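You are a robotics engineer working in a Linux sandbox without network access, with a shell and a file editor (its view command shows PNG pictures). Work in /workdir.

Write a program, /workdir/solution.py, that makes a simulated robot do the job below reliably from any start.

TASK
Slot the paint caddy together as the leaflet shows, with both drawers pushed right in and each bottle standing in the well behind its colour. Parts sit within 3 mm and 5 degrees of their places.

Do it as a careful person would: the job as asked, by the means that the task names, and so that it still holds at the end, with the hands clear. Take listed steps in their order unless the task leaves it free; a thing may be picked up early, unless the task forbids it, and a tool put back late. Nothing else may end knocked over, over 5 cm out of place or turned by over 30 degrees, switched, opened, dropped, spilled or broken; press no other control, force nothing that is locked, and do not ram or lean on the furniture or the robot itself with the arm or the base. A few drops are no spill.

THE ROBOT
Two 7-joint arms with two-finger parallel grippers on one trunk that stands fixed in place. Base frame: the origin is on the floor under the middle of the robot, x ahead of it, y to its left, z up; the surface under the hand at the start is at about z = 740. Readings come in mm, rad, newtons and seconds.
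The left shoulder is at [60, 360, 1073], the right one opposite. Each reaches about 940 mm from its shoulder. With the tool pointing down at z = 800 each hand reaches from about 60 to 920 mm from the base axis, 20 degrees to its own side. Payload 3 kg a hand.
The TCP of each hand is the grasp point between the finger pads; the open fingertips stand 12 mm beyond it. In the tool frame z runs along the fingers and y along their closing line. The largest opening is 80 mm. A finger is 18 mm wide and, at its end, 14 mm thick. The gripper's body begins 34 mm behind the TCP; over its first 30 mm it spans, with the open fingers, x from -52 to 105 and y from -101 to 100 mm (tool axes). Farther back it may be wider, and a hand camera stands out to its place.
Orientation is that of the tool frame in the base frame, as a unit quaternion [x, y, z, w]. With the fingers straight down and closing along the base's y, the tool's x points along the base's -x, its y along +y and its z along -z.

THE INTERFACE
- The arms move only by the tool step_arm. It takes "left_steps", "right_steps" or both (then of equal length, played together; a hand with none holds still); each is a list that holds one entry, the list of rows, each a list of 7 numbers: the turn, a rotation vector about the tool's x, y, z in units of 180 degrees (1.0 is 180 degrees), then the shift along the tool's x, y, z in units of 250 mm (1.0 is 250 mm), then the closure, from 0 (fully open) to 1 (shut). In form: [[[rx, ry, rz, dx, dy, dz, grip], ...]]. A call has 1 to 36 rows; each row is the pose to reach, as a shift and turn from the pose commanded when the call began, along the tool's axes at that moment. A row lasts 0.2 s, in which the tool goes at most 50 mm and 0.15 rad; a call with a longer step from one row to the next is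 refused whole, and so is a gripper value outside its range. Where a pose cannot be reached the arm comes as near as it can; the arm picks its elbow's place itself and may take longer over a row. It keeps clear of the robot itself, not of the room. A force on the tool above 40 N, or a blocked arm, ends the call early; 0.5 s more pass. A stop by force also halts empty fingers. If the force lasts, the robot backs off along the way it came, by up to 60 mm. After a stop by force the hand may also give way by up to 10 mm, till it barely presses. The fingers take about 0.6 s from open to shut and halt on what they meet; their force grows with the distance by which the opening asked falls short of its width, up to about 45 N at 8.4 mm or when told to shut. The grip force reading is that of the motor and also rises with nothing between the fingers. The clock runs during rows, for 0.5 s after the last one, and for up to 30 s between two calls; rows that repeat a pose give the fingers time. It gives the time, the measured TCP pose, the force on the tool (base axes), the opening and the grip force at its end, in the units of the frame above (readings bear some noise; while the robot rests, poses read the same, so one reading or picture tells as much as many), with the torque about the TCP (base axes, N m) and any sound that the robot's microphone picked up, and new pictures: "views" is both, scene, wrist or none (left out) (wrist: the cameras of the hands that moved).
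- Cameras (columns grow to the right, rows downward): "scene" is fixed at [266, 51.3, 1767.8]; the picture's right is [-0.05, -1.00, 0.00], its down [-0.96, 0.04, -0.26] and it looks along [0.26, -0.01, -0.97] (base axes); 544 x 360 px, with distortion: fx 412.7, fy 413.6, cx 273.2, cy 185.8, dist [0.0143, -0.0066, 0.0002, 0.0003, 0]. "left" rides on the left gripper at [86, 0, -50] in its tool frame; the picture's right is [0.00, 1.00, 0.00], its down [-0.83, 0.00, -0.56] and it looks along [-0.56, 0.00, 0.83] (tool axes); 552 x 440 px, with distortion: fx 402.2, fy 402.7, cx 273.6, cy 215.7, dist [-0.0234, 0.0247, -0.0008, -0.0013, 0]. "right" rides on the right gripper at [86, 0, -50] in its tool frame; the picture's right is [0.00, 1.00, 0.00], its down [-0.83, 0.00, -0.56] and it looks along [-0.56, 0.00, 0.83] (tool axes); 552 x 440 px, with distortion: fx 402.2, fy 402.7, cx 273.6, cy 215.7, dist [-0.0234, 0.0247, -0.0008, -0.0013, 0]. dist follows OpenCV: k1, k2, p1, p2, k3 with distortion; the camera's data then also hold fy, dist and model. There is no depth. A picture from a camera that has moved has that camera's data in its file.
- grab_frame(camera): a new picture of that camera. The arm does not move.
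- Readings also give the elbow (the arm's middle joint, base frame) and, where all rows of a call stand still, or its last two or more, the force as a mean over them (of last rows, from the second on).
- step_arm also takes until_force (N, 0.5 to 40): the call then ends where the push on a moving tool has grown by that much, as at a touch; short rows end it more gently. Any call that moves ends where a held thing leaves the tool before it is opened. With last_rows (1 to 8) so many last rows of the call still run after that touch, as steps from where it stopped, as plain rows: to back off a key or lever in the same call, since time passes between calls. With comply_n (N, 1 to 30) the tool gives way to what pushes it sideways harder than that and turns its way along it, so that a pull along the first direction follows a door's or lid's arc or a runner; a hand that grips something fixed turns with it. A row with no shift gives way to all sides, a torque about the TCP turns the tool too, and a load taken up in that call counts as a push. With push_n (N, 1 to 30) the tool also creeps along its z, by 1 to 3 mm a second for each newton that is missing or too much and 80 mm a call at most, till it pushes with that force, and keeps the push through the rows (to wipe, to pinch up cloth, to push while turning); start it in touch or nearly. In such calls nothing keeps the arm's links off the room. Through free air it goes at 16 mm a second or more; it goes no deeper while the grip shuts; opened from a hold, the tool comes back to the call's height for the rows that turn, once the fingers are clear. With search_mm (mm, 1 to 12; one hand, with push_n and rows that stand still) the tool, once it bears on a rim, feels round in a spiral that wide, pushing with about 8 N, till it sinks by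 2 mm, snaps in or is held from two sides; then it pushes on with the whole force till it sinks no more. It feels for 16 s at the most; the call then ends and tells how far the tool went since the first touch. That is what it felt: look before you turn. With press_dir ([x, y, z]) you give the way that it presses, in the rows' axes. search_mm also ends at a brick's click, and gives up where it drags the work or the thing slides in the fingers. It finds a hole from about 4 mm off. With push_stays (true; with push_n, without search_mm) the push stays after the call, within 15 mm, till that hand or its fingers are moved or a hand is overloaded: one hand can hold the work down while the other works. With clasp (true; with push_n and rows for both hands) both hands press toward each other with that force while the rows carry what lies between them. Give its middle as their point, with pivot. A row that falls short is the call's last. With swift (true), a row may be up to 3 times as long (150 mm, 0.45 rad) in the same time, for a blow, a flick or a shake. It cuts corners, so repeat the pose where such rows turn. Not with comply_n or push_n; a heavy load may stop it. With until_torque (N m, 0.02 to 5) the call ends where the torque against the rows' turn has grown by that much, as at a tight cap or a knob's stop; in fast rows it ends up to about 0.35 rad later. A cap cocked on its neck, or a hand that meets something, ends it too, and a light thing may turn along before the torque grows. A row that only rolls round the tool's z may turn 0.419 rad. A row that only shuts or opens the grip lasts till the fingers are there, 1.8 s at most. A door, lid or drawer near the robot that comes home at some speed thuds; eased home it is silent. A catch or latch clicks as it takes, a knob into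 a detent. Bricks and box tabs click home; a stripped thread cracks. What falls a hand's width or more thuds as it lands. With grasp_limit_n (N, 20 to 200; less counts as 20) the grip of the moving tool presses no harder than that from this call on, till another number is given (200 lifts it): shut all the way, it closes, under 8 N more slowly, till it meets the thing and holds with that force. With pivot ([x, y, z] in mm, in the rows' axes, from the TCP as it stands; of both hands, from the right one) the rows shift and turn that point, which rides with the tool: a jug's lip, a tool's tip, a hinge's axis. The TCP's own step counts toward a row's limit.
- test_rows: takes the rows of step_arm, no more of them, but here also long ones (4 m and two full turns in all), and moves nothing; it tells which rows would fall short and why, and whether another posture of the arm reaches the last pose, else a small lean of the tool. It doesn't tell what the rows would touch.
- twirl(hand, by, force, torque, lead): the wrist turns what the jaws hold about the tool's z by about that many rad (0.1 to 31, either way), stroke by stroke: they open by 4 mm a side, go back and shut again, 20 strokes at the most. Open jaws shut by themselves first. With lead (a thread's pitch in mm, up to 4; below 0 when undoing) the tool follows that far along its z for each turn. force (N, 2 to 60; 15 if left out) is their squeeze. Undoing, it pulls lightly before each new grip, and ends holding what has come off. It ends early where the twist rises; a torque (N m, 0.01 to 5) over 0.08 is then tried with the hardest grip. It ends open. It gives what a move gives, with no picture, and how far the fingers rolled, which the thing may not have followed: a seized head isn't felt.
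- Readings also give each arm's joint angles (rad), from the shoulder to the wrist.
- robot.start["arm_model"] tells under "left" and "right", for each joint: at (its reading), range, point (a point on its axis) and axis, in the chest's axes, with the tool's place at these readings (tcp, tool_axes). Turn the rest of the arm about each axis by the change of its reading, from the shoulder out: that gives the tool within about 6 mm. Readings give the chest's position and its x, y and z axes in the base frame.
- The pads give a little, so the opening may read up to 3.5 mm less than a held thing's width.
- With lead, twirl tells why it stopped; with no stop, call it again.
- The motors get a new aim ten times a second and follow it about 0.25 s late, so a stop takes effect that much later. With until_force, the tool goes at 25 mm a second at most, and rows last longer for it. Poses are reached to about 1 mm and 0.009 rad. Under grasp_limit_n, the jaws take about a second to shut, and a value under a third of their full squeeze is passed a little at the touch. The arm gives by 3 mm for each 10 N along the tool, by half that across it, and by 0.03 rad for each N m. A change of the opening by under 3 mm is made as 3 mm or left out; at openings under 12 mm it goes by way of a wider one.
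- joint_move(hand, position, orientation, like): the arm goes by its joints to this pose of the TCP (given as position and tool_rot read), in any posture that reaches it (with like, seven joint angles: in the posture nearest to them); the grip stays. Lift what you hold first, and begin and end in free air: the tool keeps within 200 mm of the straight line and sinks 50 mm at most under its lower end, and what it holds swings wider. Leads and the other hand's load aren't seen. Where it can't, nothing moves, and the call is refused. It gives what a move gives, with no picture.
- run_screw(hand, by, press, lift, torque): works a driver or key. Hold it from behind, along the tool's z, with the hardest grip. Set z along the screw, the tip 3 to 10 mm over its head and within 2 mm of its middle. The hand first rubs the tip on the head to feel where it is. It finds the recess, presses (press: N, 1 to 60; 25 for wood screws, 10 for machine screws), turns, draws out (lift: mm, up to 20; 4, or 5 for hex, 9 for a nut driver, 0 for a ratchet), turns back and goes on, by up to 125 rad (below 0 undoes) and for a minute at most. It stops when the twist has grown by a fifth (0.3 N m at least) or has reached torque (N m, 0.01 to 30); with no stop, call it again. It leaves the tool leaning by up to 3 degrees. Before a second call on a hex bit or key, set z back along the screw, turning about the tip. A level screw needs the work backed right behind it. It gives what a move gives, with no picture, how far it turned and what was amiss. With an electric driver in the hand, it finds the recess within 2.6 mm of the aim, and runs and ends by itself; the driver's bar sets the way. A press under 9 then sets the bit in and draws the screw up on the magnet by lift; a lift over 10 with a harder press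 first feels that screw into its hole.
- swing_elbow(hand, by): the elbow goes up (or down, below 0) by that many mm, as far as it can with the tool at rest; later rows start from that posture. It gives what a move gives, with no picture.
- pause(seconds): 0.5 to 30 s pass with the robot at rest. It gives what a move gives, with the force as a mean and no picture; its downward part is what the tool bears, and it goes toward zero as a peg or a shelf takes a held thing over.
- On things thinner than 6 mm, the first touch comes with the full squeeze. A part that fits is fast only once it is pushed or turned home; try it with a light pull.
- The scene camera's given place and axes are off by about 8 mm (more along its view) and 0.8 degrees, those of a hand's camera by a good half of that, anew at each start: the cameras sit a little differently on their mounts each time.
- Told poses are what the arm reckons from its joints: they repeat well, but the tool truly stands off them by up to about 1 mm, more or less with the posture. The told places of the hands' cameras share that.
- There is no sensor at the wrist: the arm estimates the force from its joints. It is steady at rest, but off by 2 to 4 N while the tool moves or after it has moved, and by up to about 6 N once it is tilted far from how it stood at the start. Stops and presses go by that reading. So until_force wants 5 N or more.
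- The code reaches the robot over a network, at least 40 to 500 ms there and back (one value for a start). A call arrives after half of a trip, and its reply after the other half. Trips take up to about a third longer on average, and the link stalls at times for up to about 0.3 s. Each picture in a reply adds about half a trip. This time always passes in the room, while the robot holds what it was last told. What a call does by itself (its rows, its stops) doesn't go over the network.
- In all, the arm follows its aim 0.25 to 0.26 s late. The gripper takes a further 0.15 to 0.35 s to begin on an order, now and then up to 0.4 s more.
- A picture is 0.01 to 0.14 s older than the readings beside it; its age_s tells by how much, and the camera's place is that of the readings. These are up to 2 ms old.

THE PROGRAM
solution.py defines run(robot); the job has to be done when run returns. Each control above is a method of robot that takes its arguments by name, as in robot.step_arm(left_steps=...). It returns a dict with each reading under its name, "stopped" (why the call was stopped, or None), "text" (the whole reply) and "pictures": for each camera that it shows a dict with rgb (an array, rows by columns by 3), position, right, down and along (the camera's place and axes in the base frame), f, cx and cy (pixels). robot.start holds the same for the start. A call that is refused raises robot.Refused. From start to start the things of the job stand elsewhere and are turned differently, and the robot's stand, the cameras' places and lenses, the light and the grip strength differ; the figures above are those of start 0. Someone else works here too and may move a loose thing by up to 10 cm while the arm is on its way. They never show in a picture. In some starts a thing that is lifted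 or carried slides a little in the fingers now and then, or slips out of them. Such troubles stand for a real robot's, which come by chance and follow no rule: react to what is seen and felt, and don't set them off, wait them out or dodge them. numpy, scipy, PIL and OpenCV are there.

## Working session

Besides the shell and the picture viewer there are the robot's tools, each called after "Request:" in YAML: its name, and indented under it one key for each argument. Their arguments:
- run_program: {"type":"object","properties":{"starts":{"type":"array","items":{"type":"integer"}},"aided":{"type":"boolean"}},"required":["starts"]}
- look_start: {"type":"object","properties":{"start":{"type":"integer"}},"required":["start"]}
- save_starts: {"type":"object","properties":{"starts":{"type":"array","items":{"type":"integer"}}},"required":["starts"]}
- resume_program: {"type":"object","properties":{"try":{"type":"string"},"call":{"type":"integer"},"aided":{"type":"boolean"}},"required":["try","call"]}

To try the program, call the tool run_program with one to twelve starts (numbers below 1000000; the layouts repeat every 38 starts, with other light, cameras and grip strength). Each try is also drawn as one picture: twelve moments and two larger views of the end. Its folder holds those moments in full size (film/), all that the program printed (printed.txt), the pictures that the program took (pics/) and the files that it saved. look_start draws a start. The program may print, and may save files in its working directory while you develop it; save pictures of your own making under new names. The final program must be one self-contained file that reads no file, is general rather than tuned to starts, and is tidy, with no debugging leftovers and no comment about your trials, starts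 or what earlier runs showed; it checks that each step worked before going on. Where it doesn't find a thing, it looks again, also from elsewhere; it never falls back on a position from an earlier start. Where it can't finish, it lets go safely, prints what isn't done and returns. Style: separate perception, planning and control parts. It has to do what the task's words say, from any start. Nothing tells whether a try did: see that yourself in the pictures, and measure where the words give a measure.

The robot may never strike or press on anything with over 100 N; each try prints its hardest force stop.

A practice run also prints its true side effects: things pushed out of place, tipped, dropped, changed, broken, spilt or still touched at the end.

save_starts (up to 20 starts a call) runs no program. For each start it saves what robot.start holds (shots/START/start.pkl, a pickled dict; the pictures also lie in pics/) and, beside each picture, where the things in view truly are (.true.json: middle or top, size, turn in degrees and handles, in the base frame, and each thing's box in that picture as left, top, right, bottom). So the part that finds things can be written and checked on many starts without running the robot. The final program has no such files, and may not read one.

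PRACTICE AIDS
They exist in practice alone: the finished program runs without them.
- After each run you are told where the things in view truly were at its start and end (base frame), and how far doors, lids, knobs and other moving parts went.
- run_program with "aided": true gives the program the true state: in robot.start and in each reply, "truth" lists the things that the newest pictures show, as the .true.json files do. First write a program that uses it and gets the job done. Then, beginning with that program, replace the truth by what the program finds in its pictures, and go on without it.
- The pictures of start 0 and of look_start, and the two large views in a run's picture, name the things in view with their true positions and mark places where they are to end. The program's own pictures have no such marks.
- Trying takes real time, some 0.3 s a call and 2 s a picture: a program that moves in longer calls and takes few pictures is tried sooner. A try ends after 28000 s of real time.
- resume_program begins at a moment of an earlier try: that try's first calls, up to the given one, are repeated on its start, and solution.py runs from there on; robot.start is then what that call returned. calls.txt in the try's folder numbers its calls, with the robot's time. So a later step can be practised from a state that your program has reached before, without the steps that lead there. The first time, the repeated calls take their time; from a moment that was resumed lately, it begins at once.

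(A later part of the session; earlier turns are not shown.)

```bash
cd /workdir && python dev/st.py 037; grep "leant\|hardest" runs/037*/log.txt | head; cat src/g_control.py
```

```text
037_start19 J1 1.6 J3 0.9 swing 15 jm 5 picks 11 hover 12 lineup 14 feel 10 dr 4 conf F/N 0 0 reach 0 front [-37.2, -37.6]
037_start29 J1 0.9 J3 0.7 swing 6 jm 4 picks 11 hover 10 lineup 10 feel 8 dr 4 conf F/N 0 0 reach 0 front [-37.5, -37.2]
037_start30 J1 0.9 J3 0.8 swing 13 jm 8 picks 13 hover 10 lineup 10 feel 8 dr 4 conf F/N 0 1 reach 0 front [-37.0, -37.0]
037_start31 J1 1.0 J3 0.9 swing 16 jm 11 picks 12 hover 11 lineup 9 feel 7 dr 4 conf F/N 0 12 reach 0 front [-38.0, -37.5]
      51   86.7 HELD short panel d=[ 0.09 0.34 22.58] r=[ 0.22 -0.86 0.18] sup=[ 0.97 65. ] cpu0.7
     105 176.6 SETBACK fit_part>slot_in>line_up>move the short panel has slipped out of the fingers
     114 191.3 SPACE short panel MISSING [498.57 47.49 830.44] tilt 0.0
     114 191.3 SPACE short panel MISSING [498.57 47.49 830.44] tilt 0.0
     140 244.0 SPACE short panel MISSING [498.57 47.49 830.44] tilt 0.0
     140 244.0 SPACE short panel MISSING [498.57 47.49 830.44] tilt 0.0
     161 286.7 SPACE short panel MISSING [498.57 47.49 830.44] tilt 0.0
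     161 286.7 SPACE short panel MISSING [498.57 47.49 830.44] tilt 0.0
     163 297.2 SETBACK attempt>fit_part>fetch no short panel is ready to be taken
     170 309.4 SPACE short panel base [497.41 47.25 777.61] tilt 0.0
     202 368.2 SETBACK fetch>pick>lift>move the top has slipped out of the fingers
037_start32 J1 0.8 J3 0.8 swing 11 jm 8 picks 13 hover 11 lineup 13 feel 8 dr 4 conf F/N 0 0 reach 0 front [-37.2, -37.2]
      50   88.7 HELD short panel d=[ 1.43 0.17 -5.78] r=[0.26 8.91 0.14] sup=[ 0.84 56. ] cpu0.5
037_start33 J1 1.2 J3 0.8 swing 8 jm 6 picks 15 hover 10 lineup 10 feel 8 dr 4 conf F/N 0 9 reach 0 front [-37.2, -37.4]
     286 611.4 SETBACK hover>travel>go>move the red bottle has slipped out of the fingers
     294 631.8 SPACE red bottle fallen [ 762.71 -171.51 751.93] tilt 91.0
     320 707.6 SETBACK set_down>travel>go>move the red bottle has slipped out of the fingers
     331 729.1 SPACE red bottle fallen [545.58 -46.47 752.44] tilt 91.0
037_start34 J1 0.9 J3 0.7 swing 4 jm 7 picks 10 hover 10 lineup 11 feel 8 dr 4 conf F/N 0 0 reach 0 front [-37.5, -37.8]
037_start35 J1 1.1 J3 0.9 swing 8 jm 6 picks 13 hover 10 lineup 10 feel 8 dr 4 conf F/N 0 0 reach 0 front [-36.8, -36.9]
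037_start36 J1 1.0 J3 0.9 swing 8 jm 5 picks 10 hover 12 lineup 13 feel 10 dr 4 conf F/N 0 0 reach 0 front [-37.2, -37.4]
037_start37 J1 1.3 J3 1.1 swing 41 jm 5 picks 18 hover 7 lineup 7 feel 5 dr 4 conf F/N 0 6 reach 20 front [-37.2]
     178  303.4 HELD top d=[1.47 0.27 3.02] r=[-0.27 4.51 0.14] sup=[ 0.9 215. ] cpu0.1
     271 469.9 SETBACK view_point>travel>go>move the right hand did not get where it was sent
     277 477.3 SETBACK grip>travel>go>move the right hand did not get where it was sent
     282 482.0 SETBACK grip>travel>go>move the right hand did not get where it was sent
     287 486.4 SETBACK grip>travel>go>move the right hand did not get where it was sent
     293 492.0 SETBACK grip>travel>go>move the right hand did not get where it was sent
     299 497.5 SETBACK grip>travel>go>move the right hand did not get where it was sent
     305 503.1 SETBACK grip>travel>go>move the right hand did not get where it was sent
     311 508.7 SETBACK grip>travel>go>move the right hand did not get where it was sent
     317 514.1 SETBACK grip>travel>go>move the right hand did not get where it was sent
     323 519.6 SETBACK attempt>withdraw>go>move the right hand did not get where it was sent
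# ======================================================================================
# Control
# ======================================================================================

class Setback(Exception):
    """A step has not worked. The job takes stock and tries it again."""


class Arm:
    """One arm with its gripper and camera. A part that it holds is seated in its hand."""

    def __init__(self, robot, name, readings):
        self.robot, self.name, self.readings = robot, name, readings
        chest = make_pose(readings["chest position"], np.transpose(readings["chest axes"]))
        self.reach = Reach(readings["arm_model"][name], chest)
        self.mount = Mount()
        self.hand = Thing(name + " hand", None)
        self.read({})
        self.aim, self.asked_opening, self.grasp = self.pose, OPEN, None
        self.rest = tool_pose((400, 480 * self.reach.side, 1080), 0.0)

    def read(self, reply):
        self.readings.update(reply)
        axes = Rotation.from_quat(self.readings[self.name + "_tool_rot"]).as_matrix()
        self.hand.pose = make_pose(self.readings[self.name + "_position"], axes)

    @property
    def pose(self):
        return self.hand.pose

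    @property
    def opening(self):
        return self.readings[self.name + "_grip_width"]

    @property
    def held(self):
        return self.hand.children[0] if self.hand.children else None

    @property
    def hold(self):
        """The grasp as the part now sits in the fingers, with the opening that it takes to let go."""
        return replace(self.grasp, pose=inv(self.held.local), opening=min(self.grasp.width + 12, OPEN))

    @property
    def at_rest(self):
        return gap(self.pose, self.rest)[0] < 10

    @property
    def wound(self):
        """How far the upper arm is turned about itself; with the elbow up this is small."""
        return abs(self.readings[self.name + "_joint angles"][2])

    def boxes(self):
        """Boxes round the hand and what it holds, in the tool's axes."""
        loads = [carry(thing.local, thing.shape.corners) for thing in self.hand.children]
        return np.array([*hand_boxes(self.opening), *([load.min(0), load.max(0)] for load in loads)])

    def view_of(self, reply):
        return View(reply["pictures"][self.name], self.mount, self.pose, self.opening)

    def command(self, control, **arguments):
        try:
            reply = control(**arguments)
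        except self.robot.Refused as refusal:
            raise Setback(f"the robot refused an order for the {self.name} hand: {refusal}") from refusal
        self.read(reply)
        return reply

    def look(self):
        return self.view_of(self.command(self.robot.grab_frame, camera=self.name))

    def raise_elbow(self):
        """From move to move the elbow drifts to the side, till a joint comes to its end. Bring it back up."""
        if self.wound > 0.4:
            self.command(self.robot.swing_elbow, hand=self.name, by=200)

    def unwind(self):
        """At rest, where there is room for it: go back by the joints to the arm's plain posture."""
        if self.wound > 0.2:
            orientation = Rotation.from_matrix(self.rest[:3, :3]).as_quat().tolist()
            self.command(self.robot.joint_move, hand=self.name, position=self.rest[:3, 3].tolist(), orientation=orientation,
                         like=self.readings["arm_model"][self.name]["at"])
            self.aim = self.pose

    def follow(self, poses, **options):
        """Run through the poses, one to a row. Returns False if the robot stopped on the way."""
        for first in range(0, len(poses), 36):
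            batch = poses[first:first + 36]
            steps = inv(self.aim) @ np.array(batch)
            rows = [[*map(float, (*twist(step) / np.pi, *step[:3, 3] / 250, 1 - self.asked_opening / OPEN))] for step in steps]
            reply = self.command(self.robot.step_arm, **{self.name + "_steps": [rows]}, **options)
            # The commanded pose is not told; it is reckoned from the rows and drawn toward the readings.
            error = inv(batch[-1]) @ self.pose
            astray = reply["stopped"] or np.linalg.norm(error[:3, 3]) > 3 or np.linalg.norm(twist(error)) > 0.025
            self.aim = self.pose if astray else batch[-1] @ nudge(0.2 * np.r_[error[:3, 3], twist(error)])
            if self.held and not self.has_hold():
                raise Setback(f"the {self.held.name} has slipped out of the fingers")
            if reply["stopped"]:
                return False
        return True

    def move(self, *waypoints, pace=FAST):
        """Move in straight lines through free air, with a halt at each corner."""
        for way in (waypoints, waypoints[-1:]):
            legs = [leg for leg in zip((self.aim, *way), way) if change(*leg) > 0.1]
            if not self.follow([pose for leg in legs for pose in (*self.reach.line(*leg, pace), leg[1])]):
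                break
            distance, angle = gap(self.pose, way[-1])
            if distance < 6 and angle < 0.06:
                return
            self.raise_elbow()
        raise Setback(f"the {self.name} hand did not get where it was sent")

    def settle(self, target, tolerance):
        """Get the held part as near to a pose as the joints' friction allows, by a few small corrections."""
        for _ in range(5):
            if misfit(self.held, target) < tolerance:
                break
            error = inv(self.pose) @ self.tool_for(target)
            self.move(self.aim @ nudge(0.6 * np.r_[error[:3, 3], twist(error)]), pace=GENTLE)

    def tool_for(self, target):
        """The tool's pose that puts the held part at the target."""
        return target @ inv(self.held.local)

    def feel(self, *waypoints, force=8.0):
        """Move slowly through the waypoints till something resists. Returns whether it got to the last."""
        legs = zip((self.aim, *waypoints), waypoints)
        return self.follow([pose for leg in legs for pose in self.reach.line(*leg, (4.0, 0.03))], until_force=force)

    def set_opening(self, opening):
        opening = float(np.clip(opening, 0, OPEN))
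        if opening != self.asked_opening:
            self.asked_opening = opening
            self.follow([self.aim] * 2)

    def close_on(self, grasp):
        """Shut the fingers. Returns whether they hold something of the width expected."""
        self.set_opening(0)
        return grasp.width - 4 < self.opening < grasp.width + 2.5

    def take(self, thing, grasp):
        """Note that the fingers have closed on a part: the pads centre it and set it square between them."""
        error = inv(grasp.pose) @ inv(thing.pose) @ self.pose
        thing.seat(self.hand, inv(grasp.pose @ nudge(np.r_[error[:3, 3], twist(error)] * (1, 0, 1, 0, 1, 0))))
        self.grasp = grasp

    def has_hold(self):
        return self.opening > self.grasp.width - 4

    def let_go(self):
        opening = self.hold.opening
        self.held.unseat()
        self.set_opening(opening)
```

```bash
cd /workdir && cat dev/sb.sh; bash dev/sb.sh 037_start37 14 2
```

```text
#!/bin/bash
# sb.sh run before [max] : lines before each setback
grep -v "= push" /workdir/runs/$1*/log.txt | grep -m ${3:-9} -B$2 SETBACK | sed -E 's/fit_short_panel>|fit_part>|fetch>|fit_drawer>|fit_bottle>|attempt>| cpu0\.[0-9]|panel //g; s/  +/ /g' | cut -c1-${4:-190}
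 263 457.6 r push_home>feel 12 [616.7, -131.5, 776.2] F [0, -2, 0] w 0.0 J [0.7, 0.7, -0.4, 2.1, -1.3, -0.1, -1.4]
 264 459.6 r push_home>move 6 [572.6, -132.0, 776.3] F [2, -1, 0] w 0.0 J [0.8, 0.7, -0.5, 2.1, -1.8, -0.1, -0.8]
 265 461.2 r push_home>lift>move 5 [572.1, -131.1, 860.4] F [2, -3, 0] w 0.0 J [1.3, 0.8, -1.1, 2.0, -2.0, -0.5, -0.5]
 266 462.9 r view_front>view_point>set_opening 2 [572.2, -131.1, 860.4] F [2, -2, 0] w 80.0 J [1.3, 0.8, -1.1, 2.0, -2.0, -0.5, -0.5]
 267 464.1 r view_point>travel>go>raise_elbow swing_elbow [572.3, -131.5, 860.0] F [2, -2, 0] w 80.0 J [1.2, 0.7, -0.9, 1.9, -2.3, -0.4, -0.2]
 267 464.1 TEXT right hand out of reach, approached as far as the arm can: row 1 [1.152, 0.679, -0.888, 1.944, -2.293, -0.38, -0.241]
 268 467.0 r view_point>travel>go>move 27 [573.5, -120.1, 886.3] F [1, -1, 0] w 80.0 J [0.9, 0.6, -0.5, 1.7, -2.9, -0.6, 1.5]
 268 467.0 TEXT right hand out of reach, approached as far as the arm can: row 11 (row 11: joint 5, 6 at its end (1 is at the shoulder); short by 3.0 mm and 0.105 rad) [0.887, 0.63, -0.529, 
 269 467.9 r travel>go>move>raise_elbow swing_elbow [573.4, -119.9, 886.1] F [1, -1, 0] w 80.0 J [0.9, 0.6, -0.5, 1.7, -2.9, -0.6, 1.5]
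 269 467.9 TEXT right hand out of reach, approached as far as the arm can: row 1 [0.888, 0.63, -0.531, 1.71, -2.861, -0.567, 1.503]
 270 468.9 r view_point>travel>go>move 17 [572.3, -118.9, 886.5] F [2, -2, 0] w 80.0 J [0.9, 0.6, -0.6, 1.7, -2.8, -0.6, 1.6]
 270 468.9 TEXT right hand out of reach, approached as far as the arm can: row 2 (row 2: joint 5, 6 at its end (1 is at the shoulder); short by 5.0 mm and 0.122 rad) [0.902, 0.634, -0.557, 1
 271 469.9 r travel>go>move>raise_elbow swing_elbow [572.1, -119.2, 886.8] F [2, -2, 0] w 80.0 J [0.9, 0.6, -0.6, 1.7, -2.8, -0.6, 1.6]
 271 469.9 TEXT right hand out of reach, approached as far as the arm can: row 1 [0.902, 0.632, -0.557, 1.717, -2.813, -0.572, 1.58]
 271 469.9 SETBACK view_point>travel>go>move the right hand did not get where it was sent
 271 469.9 ===== recover
 271 469.9 ===== fit_part
 271 469.9 PICK blue bottle 0.5 r w24 lean 0>0 tcp [ 0. 0. 49.]
 272 471.3 r pick>grip>set_opening 2 [572.1, -119.2, 886.8] F [2, -2, 0] w 48.0 J [0.9, 0.6, -0.6, 1.7, -2.8, -0.6, 1.6]
 273 472.2 r grip>travel>go>raise_elbow swing_elbow [572.1, -119.2, 886.8] F [2, -1, 0] w 48.0 J [0.9, 0.6, -0.6, 1.7, -2.8, -0.6, 1.6]
 273 472.2 TEXT right hand out of reach, approached as far as the arm can: row 1 [0.902, 0.632, -0.557, 1.717, -2.813, -0.572, 1.58]
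 274 474.4 r grip>travel>go>move 17 [525.8, -239.6, 871.7] F [1, 0, 1] w 48.0 J [0.7, 0.5, -0.5, 2.0, -2.7, -0.6, 2.1]
 274 474.4 TEXT right hand out of reach, approached as far as the arm can: row 8 (row 8: joint 6, 7 at its end (1 is at the shoulder); short by 8.0 mm and 0.07 rad) [0.681, 0.494, -0.539, 1.
 275 475.4 r travel>go>move>raise_elbow swing_elbow [525.8, -239.8, 871.5] F [1, 0, 1] w 48.0 J [0.7, 0.5, -0.5, 2.0, -2.7, -0.6, 2.1]
 275 475.4 TEXT right hand out of reach, approached as far as the arm can: row 1 [0.681, 0.494, -0.539, 1.986, -2.723, -0.567, 2.073]
 276 476.4 r grip>travel>go>move 10 [519.4, -255.1, 868.4] F [2, 0, 0] w 48.0 J [0.7, 0.5, -0.6, 2.0, -2.7, -0.6, 2.1]
 276 476.4 TEXT right hand out of reach, approached as far as the arm can: row 2 (row 2: joint 6, 7 at its end (1 is at the shoulder); short by 15.0 mm and 0.105 rad) [0.688, 0.494, -0.588, 
 277 477.3 r travel>go>move>raise_elbow swing_elbow [519.3, -255.0, 868.3] F [2, 0, 0] w 48.0 J [0.7, 0.5, -0.6, 2.0, -2.7, -0.6, 2.1]
 277 477.3 TEXT right hand out of reach, approached as far as the arm can: row 1 [0.688, 0.494, -0.588, 2.019, -2.67, -0.572, 2.093]
 277 477.3 SETBACK grip>travel>go>move the right hand did not get where it was sent
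```

```bash
cd /workdir && cat src/h_job.py
```

```text
# ======================================================================================
# The job
# ======================================================================================

SURVEY = {"right": ((440, -320, -20), (690, -320, -15), (690, -50, -15)),
          "left": ((440, 240, -20), (690, 240, -15), (440, -30, -20))}  # x, y and pitch of the tool
PLAY = {"panel": 0.8, "top": 0.7, "bottle": 0.9, "drawer": 0.5}  # how well a part must be lined up
ATTEMPTS = 8


class Scout:
    """Moving the hands about the table, and looking with their cameras."""

    def __init__(self, robot):
        readings = dict(robot.start)
        self.arms = [Arm(robot, name, readings) for name in ("right", "left")]
        self.first_views = [arm.view_of(robot.start) for arm in self.arms]
        self.world = World()
        self.sought = set()  # parts that have been looked for in vain

    def other(self, arm):
        return self.arms[arm is self.arms[0]]

    def go(self, arm, pose):
        obstacles = self.world.obstacles() + [marker(self.other(arm).pose, self.other(arm).boxes())]
        arm.raise_elbow()
        arm.move(*plan_travel(arm.reach, arm.aim, pose, arm.boxes(), obstacles), pace=STEADY if arm.held else FAST)

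    def withdraw(self, arm):
        if not arm.at_rest:
            self.go(arm, arm.rest)
            arm.unwind()

    def travel(self, arm, pose):
        """Take a hand to a pose, with the other one out of the way."""
        self.withdraw(self.other(arm))
        if arm.wound > np.pi / 2:
            self.withdraw(arm)
        self.go(arm, pose)

    def above(self, arm, pose):
        """The pose, raised till the hand and its load are well clear of what stands there."""
        return arm.reach.within(raised(pose, arm.boxes(), max(TRAVEL_LEVEL, self.world.skyline(pose[:3, 3])) + 15))

    def lift(self, arm):
        arm.move(self.above(arm, arm.aim), pace=STEADY)

    def look(self, arm, around=True):
        """Take a picture and bring the held part, and all around it, up to date. Returns it and the things seen."""
        view = arm.look()
        if arm.held:
            self.world.track_held(view, arm.held)
        return view, self.world.observe(view) if around else []

    def expect(self, arm, thing):
        """Look at a thing; it counts as missing unless it is seen."""
        if thing not in self.look(arm)[1] and not thing.fallen:
            self.world.lose(thing)

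    def need(self, *things):
        for thing in things:
            if thing.root() in self.world.missing:
                raise Setback(f"the {thing.root().name} is not to be seen")

    def view_point(self, point, distance, heading, pitch=rad(-15)):
        """Go to look at a point with the hand that suits; heading gives the wanted yaw for an arm."""
        arms = [arm for arm in self.arms if arm.held] or self.arms
        plans = [plan_view(arm, self.world, point, distance, heading(arm), pitch) for arm in arms]
        best = np.argmin([cost + 0.5 * arm.at_rest for arm, (_, cost) in zip(arms, plans)])
        if np.isinf(plans[best][1]):
            raise Setback("there is no place to look from")
        if not arms[best].held:
            arms[best].set_opening(OPEN)
        self.travel(arms[best], plans[best][0])
        return self.look(arms[best])

    def survey(self, offset=0.0):
        """Look over the whole table from above. Returns the views."""
        views = []
        for arm in self.arms:
            arm.set_opening(OPEN)
            for x, y, pitch in SURVEY[arm.name]:
                self.travel(arm, tool_pose((x, y + offset, TABLE + 325), 0.0, rad(pitch)))
                views.append(arm.look())
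        return views

    def get_bearings(self):
        """Find all parts, learn how the cameras sit on the hands and map the free table."""
        world = self.world
        views = self.survey() + self.first_views
        detect_leaflet(views, world.leaflet)
        world.discover(views, [thing for thing in world.missing if thing.shape is not BOTTLE])
        for arm in self.arms[::-1]:
            own = [view for view in views if view.mount is arm.mount]
            wooden = [thing.pose[:3, 3] for thing in world.standing()] or [np.array([600, 0, TABLE])]
            point = min(wooden, key=lambda p: np.linalg.norm(p[:2] - (560, 100 * arm.reach.side)))
            for yaw, pitch in ((80, -10), (0, -25), (-40, 10), (-100, -10)):
                heading = arm.reach.azimuth(point) + arm.reach.side * rad(yaw)
                pose, cost = plan_view(arm, world, point, 300, heading, rad(pitch))
                if np.isfinite(cost):
                    self.travel(arm, pose)
                    own.append(arm.look())
                    views.append(own[-1])
            world.calibrate(own)
        world.discover(views[::-1], list(world.missing))
        detect_leaflet(views, world.leaflet)
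        world.map_mat(views)

    def look_round(self, thing, point):
        """Search the table round a point from three sides, for a missing part and for what it has knocked."""
        world, point, views = self.world, np.r_[point[:2], TABLE], []
        for yaw in rad((0, 70, -70)):
            views.append(self.view_point(point, 330, lambda arm: arm.reach.azimuth(point) + yaw)[0])
            world.discover(views[-1:], [thing])
        if thing not in world.missing and False in [world.track(view, thing, NUDGED) for view in views]:
            world.lose(thing)
        for first_round in (True, False):
            for other in world.missing[::-1]:
                if other is thing or np.linalg.norm(other.pose[:2, 3] - point[:2]) < 150:
                    world.search_fallen(views, other, point)
            for panel in list(world.holder.children) if first_round else []:
                verdicts = [world.is_seated(view, panel) for view in views]
                if verdicts.count(False) > verdicts.count(True):
                    world.lose(panel)
        if thing.shape is DRAWER and thing.fallen and thing not in world.missing:
            # Only a close look tells a drawer's open side from its bottom.
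            for side in thing.pose[:3, 2] * [[1], [-1]]:
                self.view_point(carry(thing.pose, 21 * Z), 170, lambda _: np.arctan2(side[1], side[0]), 0.0)

    def find_missing(self):
        """Look for what is not where it was: first round there, then all over the table."""
        world, searched = self.world, set(self.sought)
        while nearby := [thing for thing in world.missing if thing not in searched and thing.pose[:2, 3].any()]:
            searched.add(nearby[0])
            self.look_round(nearby[0], nearby[0].pose[:3, 3])
        for offset in (50, -50):
            if set(world.missing) - self.sought and not any(arm.held for arm in self.arms):
                views, wanted = self.survey(offset), list(world.missing)
                for view in views:
                    world.observe(view)
                world.discover(views, list(world.missing))
                for thing in wanted:
                    found = thing not in world.missing
                    self.look_round(thing, thing.pose[:3, 3] if found else likeliest_spot(views, thing, world.scene(), world.room))
        self.sought = set(world.missing)


class Handler(Scout):
    """Taking parts, moving them and putting them down."""

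    def __init__(self, robot):
        super().__init__(robot)
        self.pushes = Counter()
        self.hard_to_place = None  # a held part that has not been got back to a resting place

    def grip(self, arm, thing, grasp):
        """Close the fingers on a part, after a look from above it and another one from round it."""
        world, root, planned, boxes = self.world, thing.root(), thing.pose, hand_boxes(grasp.opening)
        arm.set_opening(grasp.opening)
        self.travel(arm, self.above(arm, backed_off(planned @ grasp.pose, 30)))
        self.expect(arm, root)
        target = thing.pose @ grasp.pose
        if root in world.missing or change(planned, thing.pose) > 12:
            raise Setback(f"the {thing.name} has been moved")
        if separation(target[None], boxes, world.obstacles(thing)).min() < -1:
            raise Setback(f"something is in the way of the {thing.name}")
        near = backed_off(target, 30)
        arm.move(raised(near, boxes), pace=STEADY)
        if arm.feel(near, target, force=12):
            self.look(arm)
            if root in world.missing or change(target, thing.pose @ grasp.pose) > 7:
                raise Setback(f"the {thing.name} has been moved")
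            if arm.close_on(grasp):
                return
        world.lose(root if root is world.base else thing)
        raise Setback(f"the fingers did not get hold of the {thing.name}")

    def pick(self, thing, plan):
        """Take a part up, and pass it to the other hand if that is the plan. Returns the last leg of the plan."""
        thing.pose = plan.source
        self.grip(plan.arm, thing, plan.grasp)
        self.hard_to_place = None
        plan.arm.take(thing, plan.grasp)
        plan.arm.move(backed_off(plan.arm.aim, 12), pace=GENTLE)
        self.lift(plan.arm)
        if plan.onward:
            self.hand_over(plan)
        return plan.legs()[-1]

    def hand_over(self, plan):
        giver, taker, grasp, thing = plan.arm, plan.onward.arm, plan.onward.grasp, plan.arm.held
        self.travel(giver, plan.goal @ plan.grasp.pose)
        self.look(giver, around=False)
        flip = inv(plan.goal) @ plan.onward.source
        taker.set_opening(grasp.opening)
        self.go(taker, thing.pose @ flip @ grasp.pose @ shift(z=-STAND_OFF))
        for distance in (60, 42):
            taker.move(thing.pose @ flip @ grasp.pose @ shift(z=-distance), pace=STEADY)
            self.world.track_held(taker.look(), thing)
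        target = thing.pose @ flip @ grasp.pose
        taker.feel(target @ shift(z=-42), target, force=10)
        taken = gap(taker.pose, target)[0] < 6 and giver.has_hold() and taker.close_on(grasp)
        if taken:
            thing.pose = thing.pose @ flip
            taker.take(thing, grasp)
        freed = giver if taken else taker
        freed.set_opening((plan.grasp if taken else grasp).opening)
        freed.move(freed.aim @ shift(z=-STAND_OFF), pace=STEADY)
        self.withdraw(freed)
        if not taken:
            raise Setback(f"the other hand did not get hold of the {thing.name}")
        self.look(taker, around=False)

    def regrip(self, arm):
        """Stand the held panel on the mat, let it settle between the fingers and take it afresh."""
        panel, grasp = arm.held, arm.grasp
        spots, costs = free_spots(self.world, panel, ())
        goal, cost = best_goal(arm, self.world, panel, grasp, shift(z=PANEL_HEIGHT / 2 + TAB) @ spots, costs)
        if cost > BLOCKED:
            raise Setback(f"there is no place to stand the {panel.name}")
        self.travel(arm, self.above(arm, goal @ grasp.pose))
        arm.feel(shift(z=-4) @ goal @ grasp.pose, force=15)
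        arm.set_opening(grasp.width + 5)
        arm.feel(goal @ grasp.pose)
        panel.local = inv(grasp.pose)
        arm.set_opening(0)
        self.lift(arm)

    def hover(self, arm, frame, place, vantage):
        """Carry the held part to above its place, and see the frame from there, wherever it has got to.

        Returns the place, turned about if the part has come to sit in the fingers in a way that needs that.
        """
        planned, turning = None, np.arange(len(arm.held.shape.symmetry)) > 0
        for _ in range(5):
            # The camera sees a held panel edge on, too poorly to place one that has swung.
            if arm.held.shape.kind == "panel" and gap(arm.hold.pose, arm.grasp.pose)[1] > rad(7):
                self.regrip(arm)
                planned = None
            # The last bit of the way down is felt, so the hand need not be clear there.
            goal, cost = best_goal(arm, self.world, arm.held, arm.hold, [frame.pose @ shift(z=2) @ place], turning)
            place, tool = shift(z=-2) @ inv(frame.pose) @ goal, arm.tool_for(goal)
            if np.isinf(cost) or separation(tool[None], hand_boxes(arm.hold.opening), self.world.obstacles()).min() < 0:
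                break
            if planned is not None and change(planned, tool) < 12:
                return place
            planned = tool
            self.travel(arm, self.above(arm, arm.tool_for(frame.pose @ vantage @ place)))
            if frame not in self.look(arm)[1] and change(planned, arm.tool_for(frame.pose @ place)) < 12:
                self.world.lose(frame)
            if frame in self.world.missing:
                planned = None
                self.find_missing()
                self.need(frame)
        raise Setback(f"the way to the place of the {arm.held.name} is not free")

    def line_up(self, arm, frame, place):
        """Hold a part just short of its place in a frame. Returns False if a picture there shows it to be far off."""
        tolerance = PLAY[arm.held.shape.kind]
        for _ in range(4):
            target = frame.pose @ place
            arm.move(arm.tool_for(target), pace=GENTLE)
            arm.settle(target, tolerance)
            self.look(arm, around=arm.held.shape is not TOP)
            self.need(frame)
            if misfit(arm.held, frame.pose @ place) < tolerance + 0.3:
                return True
            if change(arm.held.pose, frame.pose @ place) > 10:
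                return False
        arm.settle(frame.pose @ place, tolerance)
        return True

    def slot_in(self, arm, frame, place):
        """Lower the held part into its slots or its well, and let go once it is down."""
        thing = arm.held
        depth = BLOCK - PLATE if thing.shape is BOTTLE else TAB
        ahead = unit((place @ inv(thing.local))[:3, 0] * (1, 1, 0))
        # The top would hide the frame from the camera, and the back panel would graze the short ones on its way down.
        vantage = shift(*{TOP: -55 * ahead, BACK_PANEL: 6 * Y}.get(thing.shape, 0 * Y))
        for error in (0, 0, 1.2, -1.2, 0):
            place = self.hover(arm, frame, place, vantage)
            ready = shift(*error * ahead + (depth + 5) * Z) @ place
            if thing.shape is BACK_PANEL:
                arm.move(arm.tool_for(frame.pose @ vantage @ ready), pace=GENTLE)
            if self.line_up(arm, frame, ready):
                level = (frame.pose @ place)[2, 3]
                arm.feel(shift(z=level - thing.pose[2, 3] - 0.5) @ arm.aim)
                if thing.pose[2, 3] - level < depth / 2:
                    arm.let_go()
                    thing.seat(frame, place)
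                    self.lift(arm)
                    return self.confirm(self.look(arm)[0], thing)
            arm.move(shift(z=6) @ arm.aim, pace=GENTLE)
        raise Setback(f"the {thing.name} does not go in")

    def confirm(self, view, thing):
        """Go on counting a part as seated only if this view, or else one from another side, shows it in its place."""
< truncated lines 300-366 >
...e
        arm, planned = drag.arm, thing.pose
        shifts = [shift(*drag.way * share) for share in (0, 0.3, 0.65, 1)]
        if self.clear_way([(hand_boxes(drag.opening), shifts @ drag.start), (thing.shape.boxes, shifts[1:] @ planned)], thing.family()):
            return True
        self.pushes[thing] += 1
        arm.set_opening(drag.opening)
        self.travel(arm, self.above(arm, drag.start))
        self.expect(arm, thing)
        if thing in world.missing or change(planned, thing.pose) > 12:
            raise Setback(f"the {thing.name} has been moved")
        start, direction = shift(*(thing.pose - planned)[:2, 3]) @ drag.start, unit(drag.way)
        if arm.feel(start, force=10):
            arm.feel(shift(*drag.way + HOOK_GAP * direction) @ start, force=20)
            thing.pose = shift(*max((arm.pose - start)[:3, 3] @ direction - HOOK_GAP, 0) * direction) @ thing.pose
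            arm.move(shift(*-4 * direction) @ arm.aim, pace=GENTLE)
        self.lift(arm)
        if thing.fallen:
            world.lose(thing)
        else:
            self.expect(arm, thing)
        return True

    def slide(self, handle, plan, room=()):
        """Slide what a panel stands in by that panel, or else park a part that is in the way. Returns whether it slid."""
        carrier, arm = handle.parent, plan.arm
        hands = plan.path @ handle.local @ plan.grasp.pose
        swept = [(carrier.shape.boxes + [[-4], [4]], plan.path[2:]), (hand_boxes(plan.grasp.opening), hands), *room]
        if self.clear_way(swept, carrier.family()):
            return False
        self.grip(arm, handle, plan.grasp)
        hold, grip = inv(plan.path[0]) @ shift(z=0.7) @ arm.aim, inv(carrier.pose) @ arm.pose
        arm.follow([pose for leg in zip(plan.path, plan.path[1:]) for pose in arm.reach.line(*(leg @ hold), (15, 0.1))])
        carrier.pose = arm.pose @ inv(grip)
        arm.set_opening(plan.grasp.opening)
        self.lift(arm)
        self.expect(arm, carrier)
        return True

    def take_stock(self):
        """Find what is missing, and stand up what has fallen as far as that can be done now."""
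        world = self.world
        for _ in range(12):
            self.find_missing()
            fallen = [thing for thing in world.standing() if thing.fallen]
            plans = [(plan_rescue(self.arms, world, thing), thing) for thing in fallen]
            plan, thing = min(plans, key=lambda pair: pair[0].cost, default=(Transfer(np.inf), None))
            if plan.arm is not None:
                self.park(thing, plan)
            elif not self.push(fallen, partial(rescue_cost, self.arms, world)):
                return

    def bring_holder_near(self):
        """Slide the holder a little, if one of its panels is hard to reach where it stands. Returns whether it slid."""
        world, holder = self.world, self.world.holder
        for _ in range(6):
            self.take_stock()
            self.need(holder)
            sites, costs = holder_sites(self.arms, world)
            plans = [(plan_slide(self.arms, world, panel, sites, costs), panel) for panel in holder.children]
            (plan, handle), before = min(plans, key=lambda pair: pair[0].cost), holder.pose
            if plan.arm is None:
                break
            if self.slide(handle, plan):
                world.holder_shift += (holder.pose - before)[:3, 3]
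                return True
        return False

    def fetch(self, things, places, costs=0.0):
        """Pick up one of the things in a way that suits one of the places in the base. Returns the arm and that place."""
        world = self.world

        def direct(thing):
            goals = world.base.pose @ np.array(places)
            return plan_transfers(self.arms, world, thing, [thing.pose], goals, FITTING_GRASPS[thing.shape], costs)[0]

        def by_stages(thing):
            if not world.is_loose(thing):
                return Transfer(np.inf)
            return plan_parking(self.arms, world, thing, goals=world.base.pose @ np.array(places))

        def after_push(thing, was_away, _):
            # Where no single push makes the part fetchable, one that brings it nearer will do for now.
            gain = was_away - remoteness(self.arms, thing)
            return min(direct(thing).cost, by_stages(thing).cost + 4, 40 - gain / 5 if gain > 10 else np.inf)

        for _ in range(10):
            self.take_stock()
            self.need(world.base)
            ready = [thing for thing in things if thing in world.scene() and not thing.fallen and thing.parent is not world.base]
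            if not ready:
                raise Setback(f"no {things[0].name} is ready to be taken")
            thing, plan = min(((thing, direct(thing)) for thing in ready), key=lambda pair: pair[1].cost)
            staged = by_stages(thing) if plan.cost > 5 else Transfer(np.inf)
            if staged.cost + 2 < plan.cost:
                self.park(thing, staged)
            elif plan.arm is None:
                movable = [thing, world.base] if world.is_loose(thing) else [world.base]
                slid = thing.parent is world.holder and self.bring_holder_near()
                if not slid and not self.push(movable, partial(after_push, thing, remoteness(self.arms, thing))):
                    raise Setback(f"the {thing.name} is out of reach")
            elif not self.is_blocked(thing, plan):
                place = inv(world.base.pose) @ plan.goal
                return self.pick(thing, plan).arm, place
        raise Setback(f"the way to the {things[0].name} does not get free")

    def recover(self):
        """After a setback: put away what is still held, open the hands and raise them."""
        self.sought = set()
        for arm in sorted(self.arms, key=lambda arm: arm.held is not None):
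            if arm.held and not arm.has_hold():
                self.world.lose(arm.held)
            if arm.held:
                self.lift(arm)
                self.put_away(arm)
            elif arm.asked_opening == 0:
                arm.set_opening(arm.opening + 16)
            if lowest(arm.aim, arm.boxes()) < TRAVEL_LEVEL:
                arm.move(backed_off(arm.aim, 30), pace=GENTLE)
            self.lift(arm)


class Job(Handler):
    """The leaflet's steps, each with its checks."""

    def __init__(self, robot):
        super().__init__(robot)
        self.once_done = set()

    def site_base(self):
        """Slide the base, by a panel that stands in it, to where both hands can work on it from the front."""
        world, base = self.world, self.world.base
        for _ in range(10):
            self.take_stock()
            self.need(base)
            plan = plan_slide(self.arms, world, base.children[0], *base_sites(self.arms, world))
            world.site = base.pose if plan.arm is None else plan.path[-1]
            if plan.arm is None or self.slide(base.children[0], plan, room=[(WORK_SPACE, [world.site])]):
                return

    def make_room(self):
        """Set aside the parts that the growing caddy would hem in."""
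        for thing in self.world.standing():
            if self.world.is_loose(thing) and thing not in self.world.missing and is_hemmed_in(self.arms, self.world, thing):
                plan = plan_parking(self.arms, self.world, thing)
                if plan.arm is not None:
                    self.park(thing, plan)

    def fit_part(self, things):
        base = self.world.base
        places = self.world.empty_places(things[0], base)
        arm, place = self.fetch(things, places, [abs(place[0, 3]) / 130 for place in places])
        self.slot_in(arm, base, place)

    def enter_drawer(self):
        """Carry a drawer to an empty opening and slide it in as far as the fingers can go with it. Returns it."""
        world, base = self.world, self.world.base
        arm, place = self.fetch(world.drawers, [place @ DRAWER_OUT for place in world.empty_places(world.drawers[0], base)])
        drawer, place = arm.held, place @ inv(DRAWER_OUT)
        easier = min((1, -1), key=lambda side: arm.reach.strain(arm.tool_for(base.pose @ place @ drawer_way(side, 1))).max())
        for side, height in ((easier, 1), (-easier, 1), (easier, 0.3), (-easier, 1.7)):
            first, *way = place @ drawer_way(side, height)
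            self.hover(arm, base, place @ DRAWER_OUT, vantage=shift(0, 25, 110))
            arm.move(*(arm.tool_for(base.pose @ shift(0, -8, z) @ first) for z in (110, 0)), pace=STEADY)
            if not self.line_up(arm, base, first):
                arm.move(base.pose @ shift(y=-8) @ inv(base.pose) @ arm.aim, pace=GENTLE)
                continue
            before, hold = base.pose, inv(base.pose @ first) @ arm.aim
            # A drawer that catches does not stop the hand: it shoves the caddy along.
            went = arm.feel(*(before @ np.array(way) @ hold)) and base in world.observe(arm.look())
            if went and (inv(before) @ base.pose)[1, 3] < 3 and arm.feel(before @ place @ DRAWER_LET_GO @ hold):
                arm.let_go()
                drawer.seat(base, place @ DRAWER_LET_GO @ shift(z=-1))
                arm.move(before @ shift(y=-8) @ inv(before) @ arm.aim, pace=GENTLE)
                self.lift(arm)
                return drawer
            arm.move(before @ place @ shift(0, -86, height) @ hold, pace=GENTLE)
        raise Setback("the drawer does not go in")

    def push_home(self, drawer):
        """Push a drawer right in with the shut fingers."""
        base, x = self.world.base, drawer.local[0, 3]
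        stroke = np.array([pushing_pose(x, DRAWER_Y - 33 + y) for y in (-42, 3)])
        for _ in range(5):
            self.take_stock()
            self.need(base)
            if not self.clear_way([(hand_boxes(0), base.pose @ stroke)], base.family()):
                break
        arm = min(self.arms, key=lambda a: a.reach.strain(base.pose @ stroke).max() + 2 * a.at_rest)
        arm.set_opening(0)
        self.travel(arm, raised(base.pose @ stroke[0], arm.boxes(), TRAVEL_LEVEL + 50))
        self.look(arm)
        self.need(base)
        start, end = base.pose @ stroke
        arm.move(raised(start, arm.boxes()), pace=STEADY)
        if arm.feel(start, force=12):
            arm.feel(end, force=12)
            arm.move(start, pace=GENTLE)
        self.lift(arm)
        drawer.local = shift(x, DRAWER_Y, BASE_HEIGHT)

    def view_front(self):
        base = self.world.base
        view, seen = self.view_point(carry(base.pose, (0, -30, 45)), 230, lambda _: yaw_of(base.pose) + np.pi / 2, rad(5))
        if base not in seen:
            self.world.lose(base)
            self.need(base)
        return view

    def check_drawer(self, view, drawer):
        front = drawer_front(view, self.world.base, drawer.local[0, 3])
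        if front is None or front < DRAWER_Y - 33 - 2.7:
            drawer.local = drawer.local @ shift(y=-20)
            raise Setback("the drawer is not right in")

    def fit_drawer(self):
        entered = [d for d in self.world.drawers if d.parent is self.world.base and d.local[1, 3] < DRAWER_Y - 1]
        drawer = entered[0] if entered else self.enter_drawer()
        self.push_home(drawer)
        self.check_drawer(self.view_front(), drawer)

    def fit_bottle(self, bottle):
        for _ in range(3):
            if self.world.well_colours() is None:
                self.view_front()
        if self.world.well_colours() is None:
            raise Setback("the colours before the wells are not clear")
        self.fit_part([bottle])

    def inspect(self):
        """Look the caddy over once more; what is not in its place becomes a step to do again."""
        view = self.view_front()
        for drawer in self.world.drawers:
            self.check_drawer(view, drawer)
        for bottle in self.world.bottles:
            self.confirm(view, bottle)

    def review(self):
        """After a setback: free the hands, see to what is astray, and see that no panel has been knocked out."""
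        self.recover()
        self.take_stock()
        if self.world.base.children and self.world.top.parent is not self.world.base:
            view = self.view_front()
            for panel in list(self.world.base.children):
                self.confirm(view, panel)

    def steps_left(self):
        """The steps that are still to do, in the leaflet's order, each with its name."""
        world = self.world
        fitted = Counter(t.shape for t in world.base.children if t.shape is not DRAWER or t.local[1, 3] > DRAWER_Y - 1)
        sited = fitted[TOP] or world.site is not None and misfit(world.base, world.site) < 25
        short_panel = partial(self.fit_part, world.short_panels)
        steps = [("survey of the table", None, self.get_bearings),
                 ("placing of the holder", None, self.bring_holder_near),
                 ("first short panel", fitted[SHORT_PANEL] > 0, short_panel),
                 ("placing of the base", sited, self.site_base),
                 ("clearing round the base", None, self.make_room),
                 ("second short panel", fitted[SHORT_PANEL] > 1, short_panel),
                 ("third short panel", fitted[SHORT_PANEL] > 2, short_panel),
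                 ("back panel", fitted[BACK_PANEL], partial(self.fit_part, [world.back_panel])),
                 ("top", fitted[TOP], partial(self.fit_part, [world.top])),
                 ("first drawer", fitted[DRAWER] > 0, self.fit_drawer),
                 ("second drawer", fitted[DRAWER] > 1, self.fit_drawer),
                 *((b.name, b.parent is world.base, partial(self.fit_bottle, b)) for b in world.bottles[::-1]),
                 ("last check", None, self.inspect)]
        return [(name, step) for name, done, step in steps if not (name in self.once_done if done is None else done)]

    def attempt(self, name, step):
        """Try a step. Returns whether it went through."""
        try:
            step()
        except Setback as setback:
            print(f"{name}: {setback}")
            return False
        return True

    def wind_up(self):
        """Leave nothing in the hands, and take them clear of the table."""
        for _ in range(3):
            if self.attempt("putting away", self.recover):
                break
        for arm in self.arms:
            self.attempt("withdrawing", partial(self.withdraw, arm))

    def run(self):
        tries, in_order = Counter(), True
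        while (left := self.steps_left()) and tries[left[0][0]] < ATTEMPTS:
            name, step = left[0]
            tries[name] += 1
            in_order = in_order or self.attempt(name, self.review)
            if in_order and name == self.steps_left()[0][0]:
                in_order = self.attempt(name, step)
                self.once_done |= {name} if in_order else set()
        self.wind_up()
        print("Not done: " + ", ".join(name for name, _ in left) if left else "The caddy is put together.")


def run(robot):
    Job(robot).run()
```

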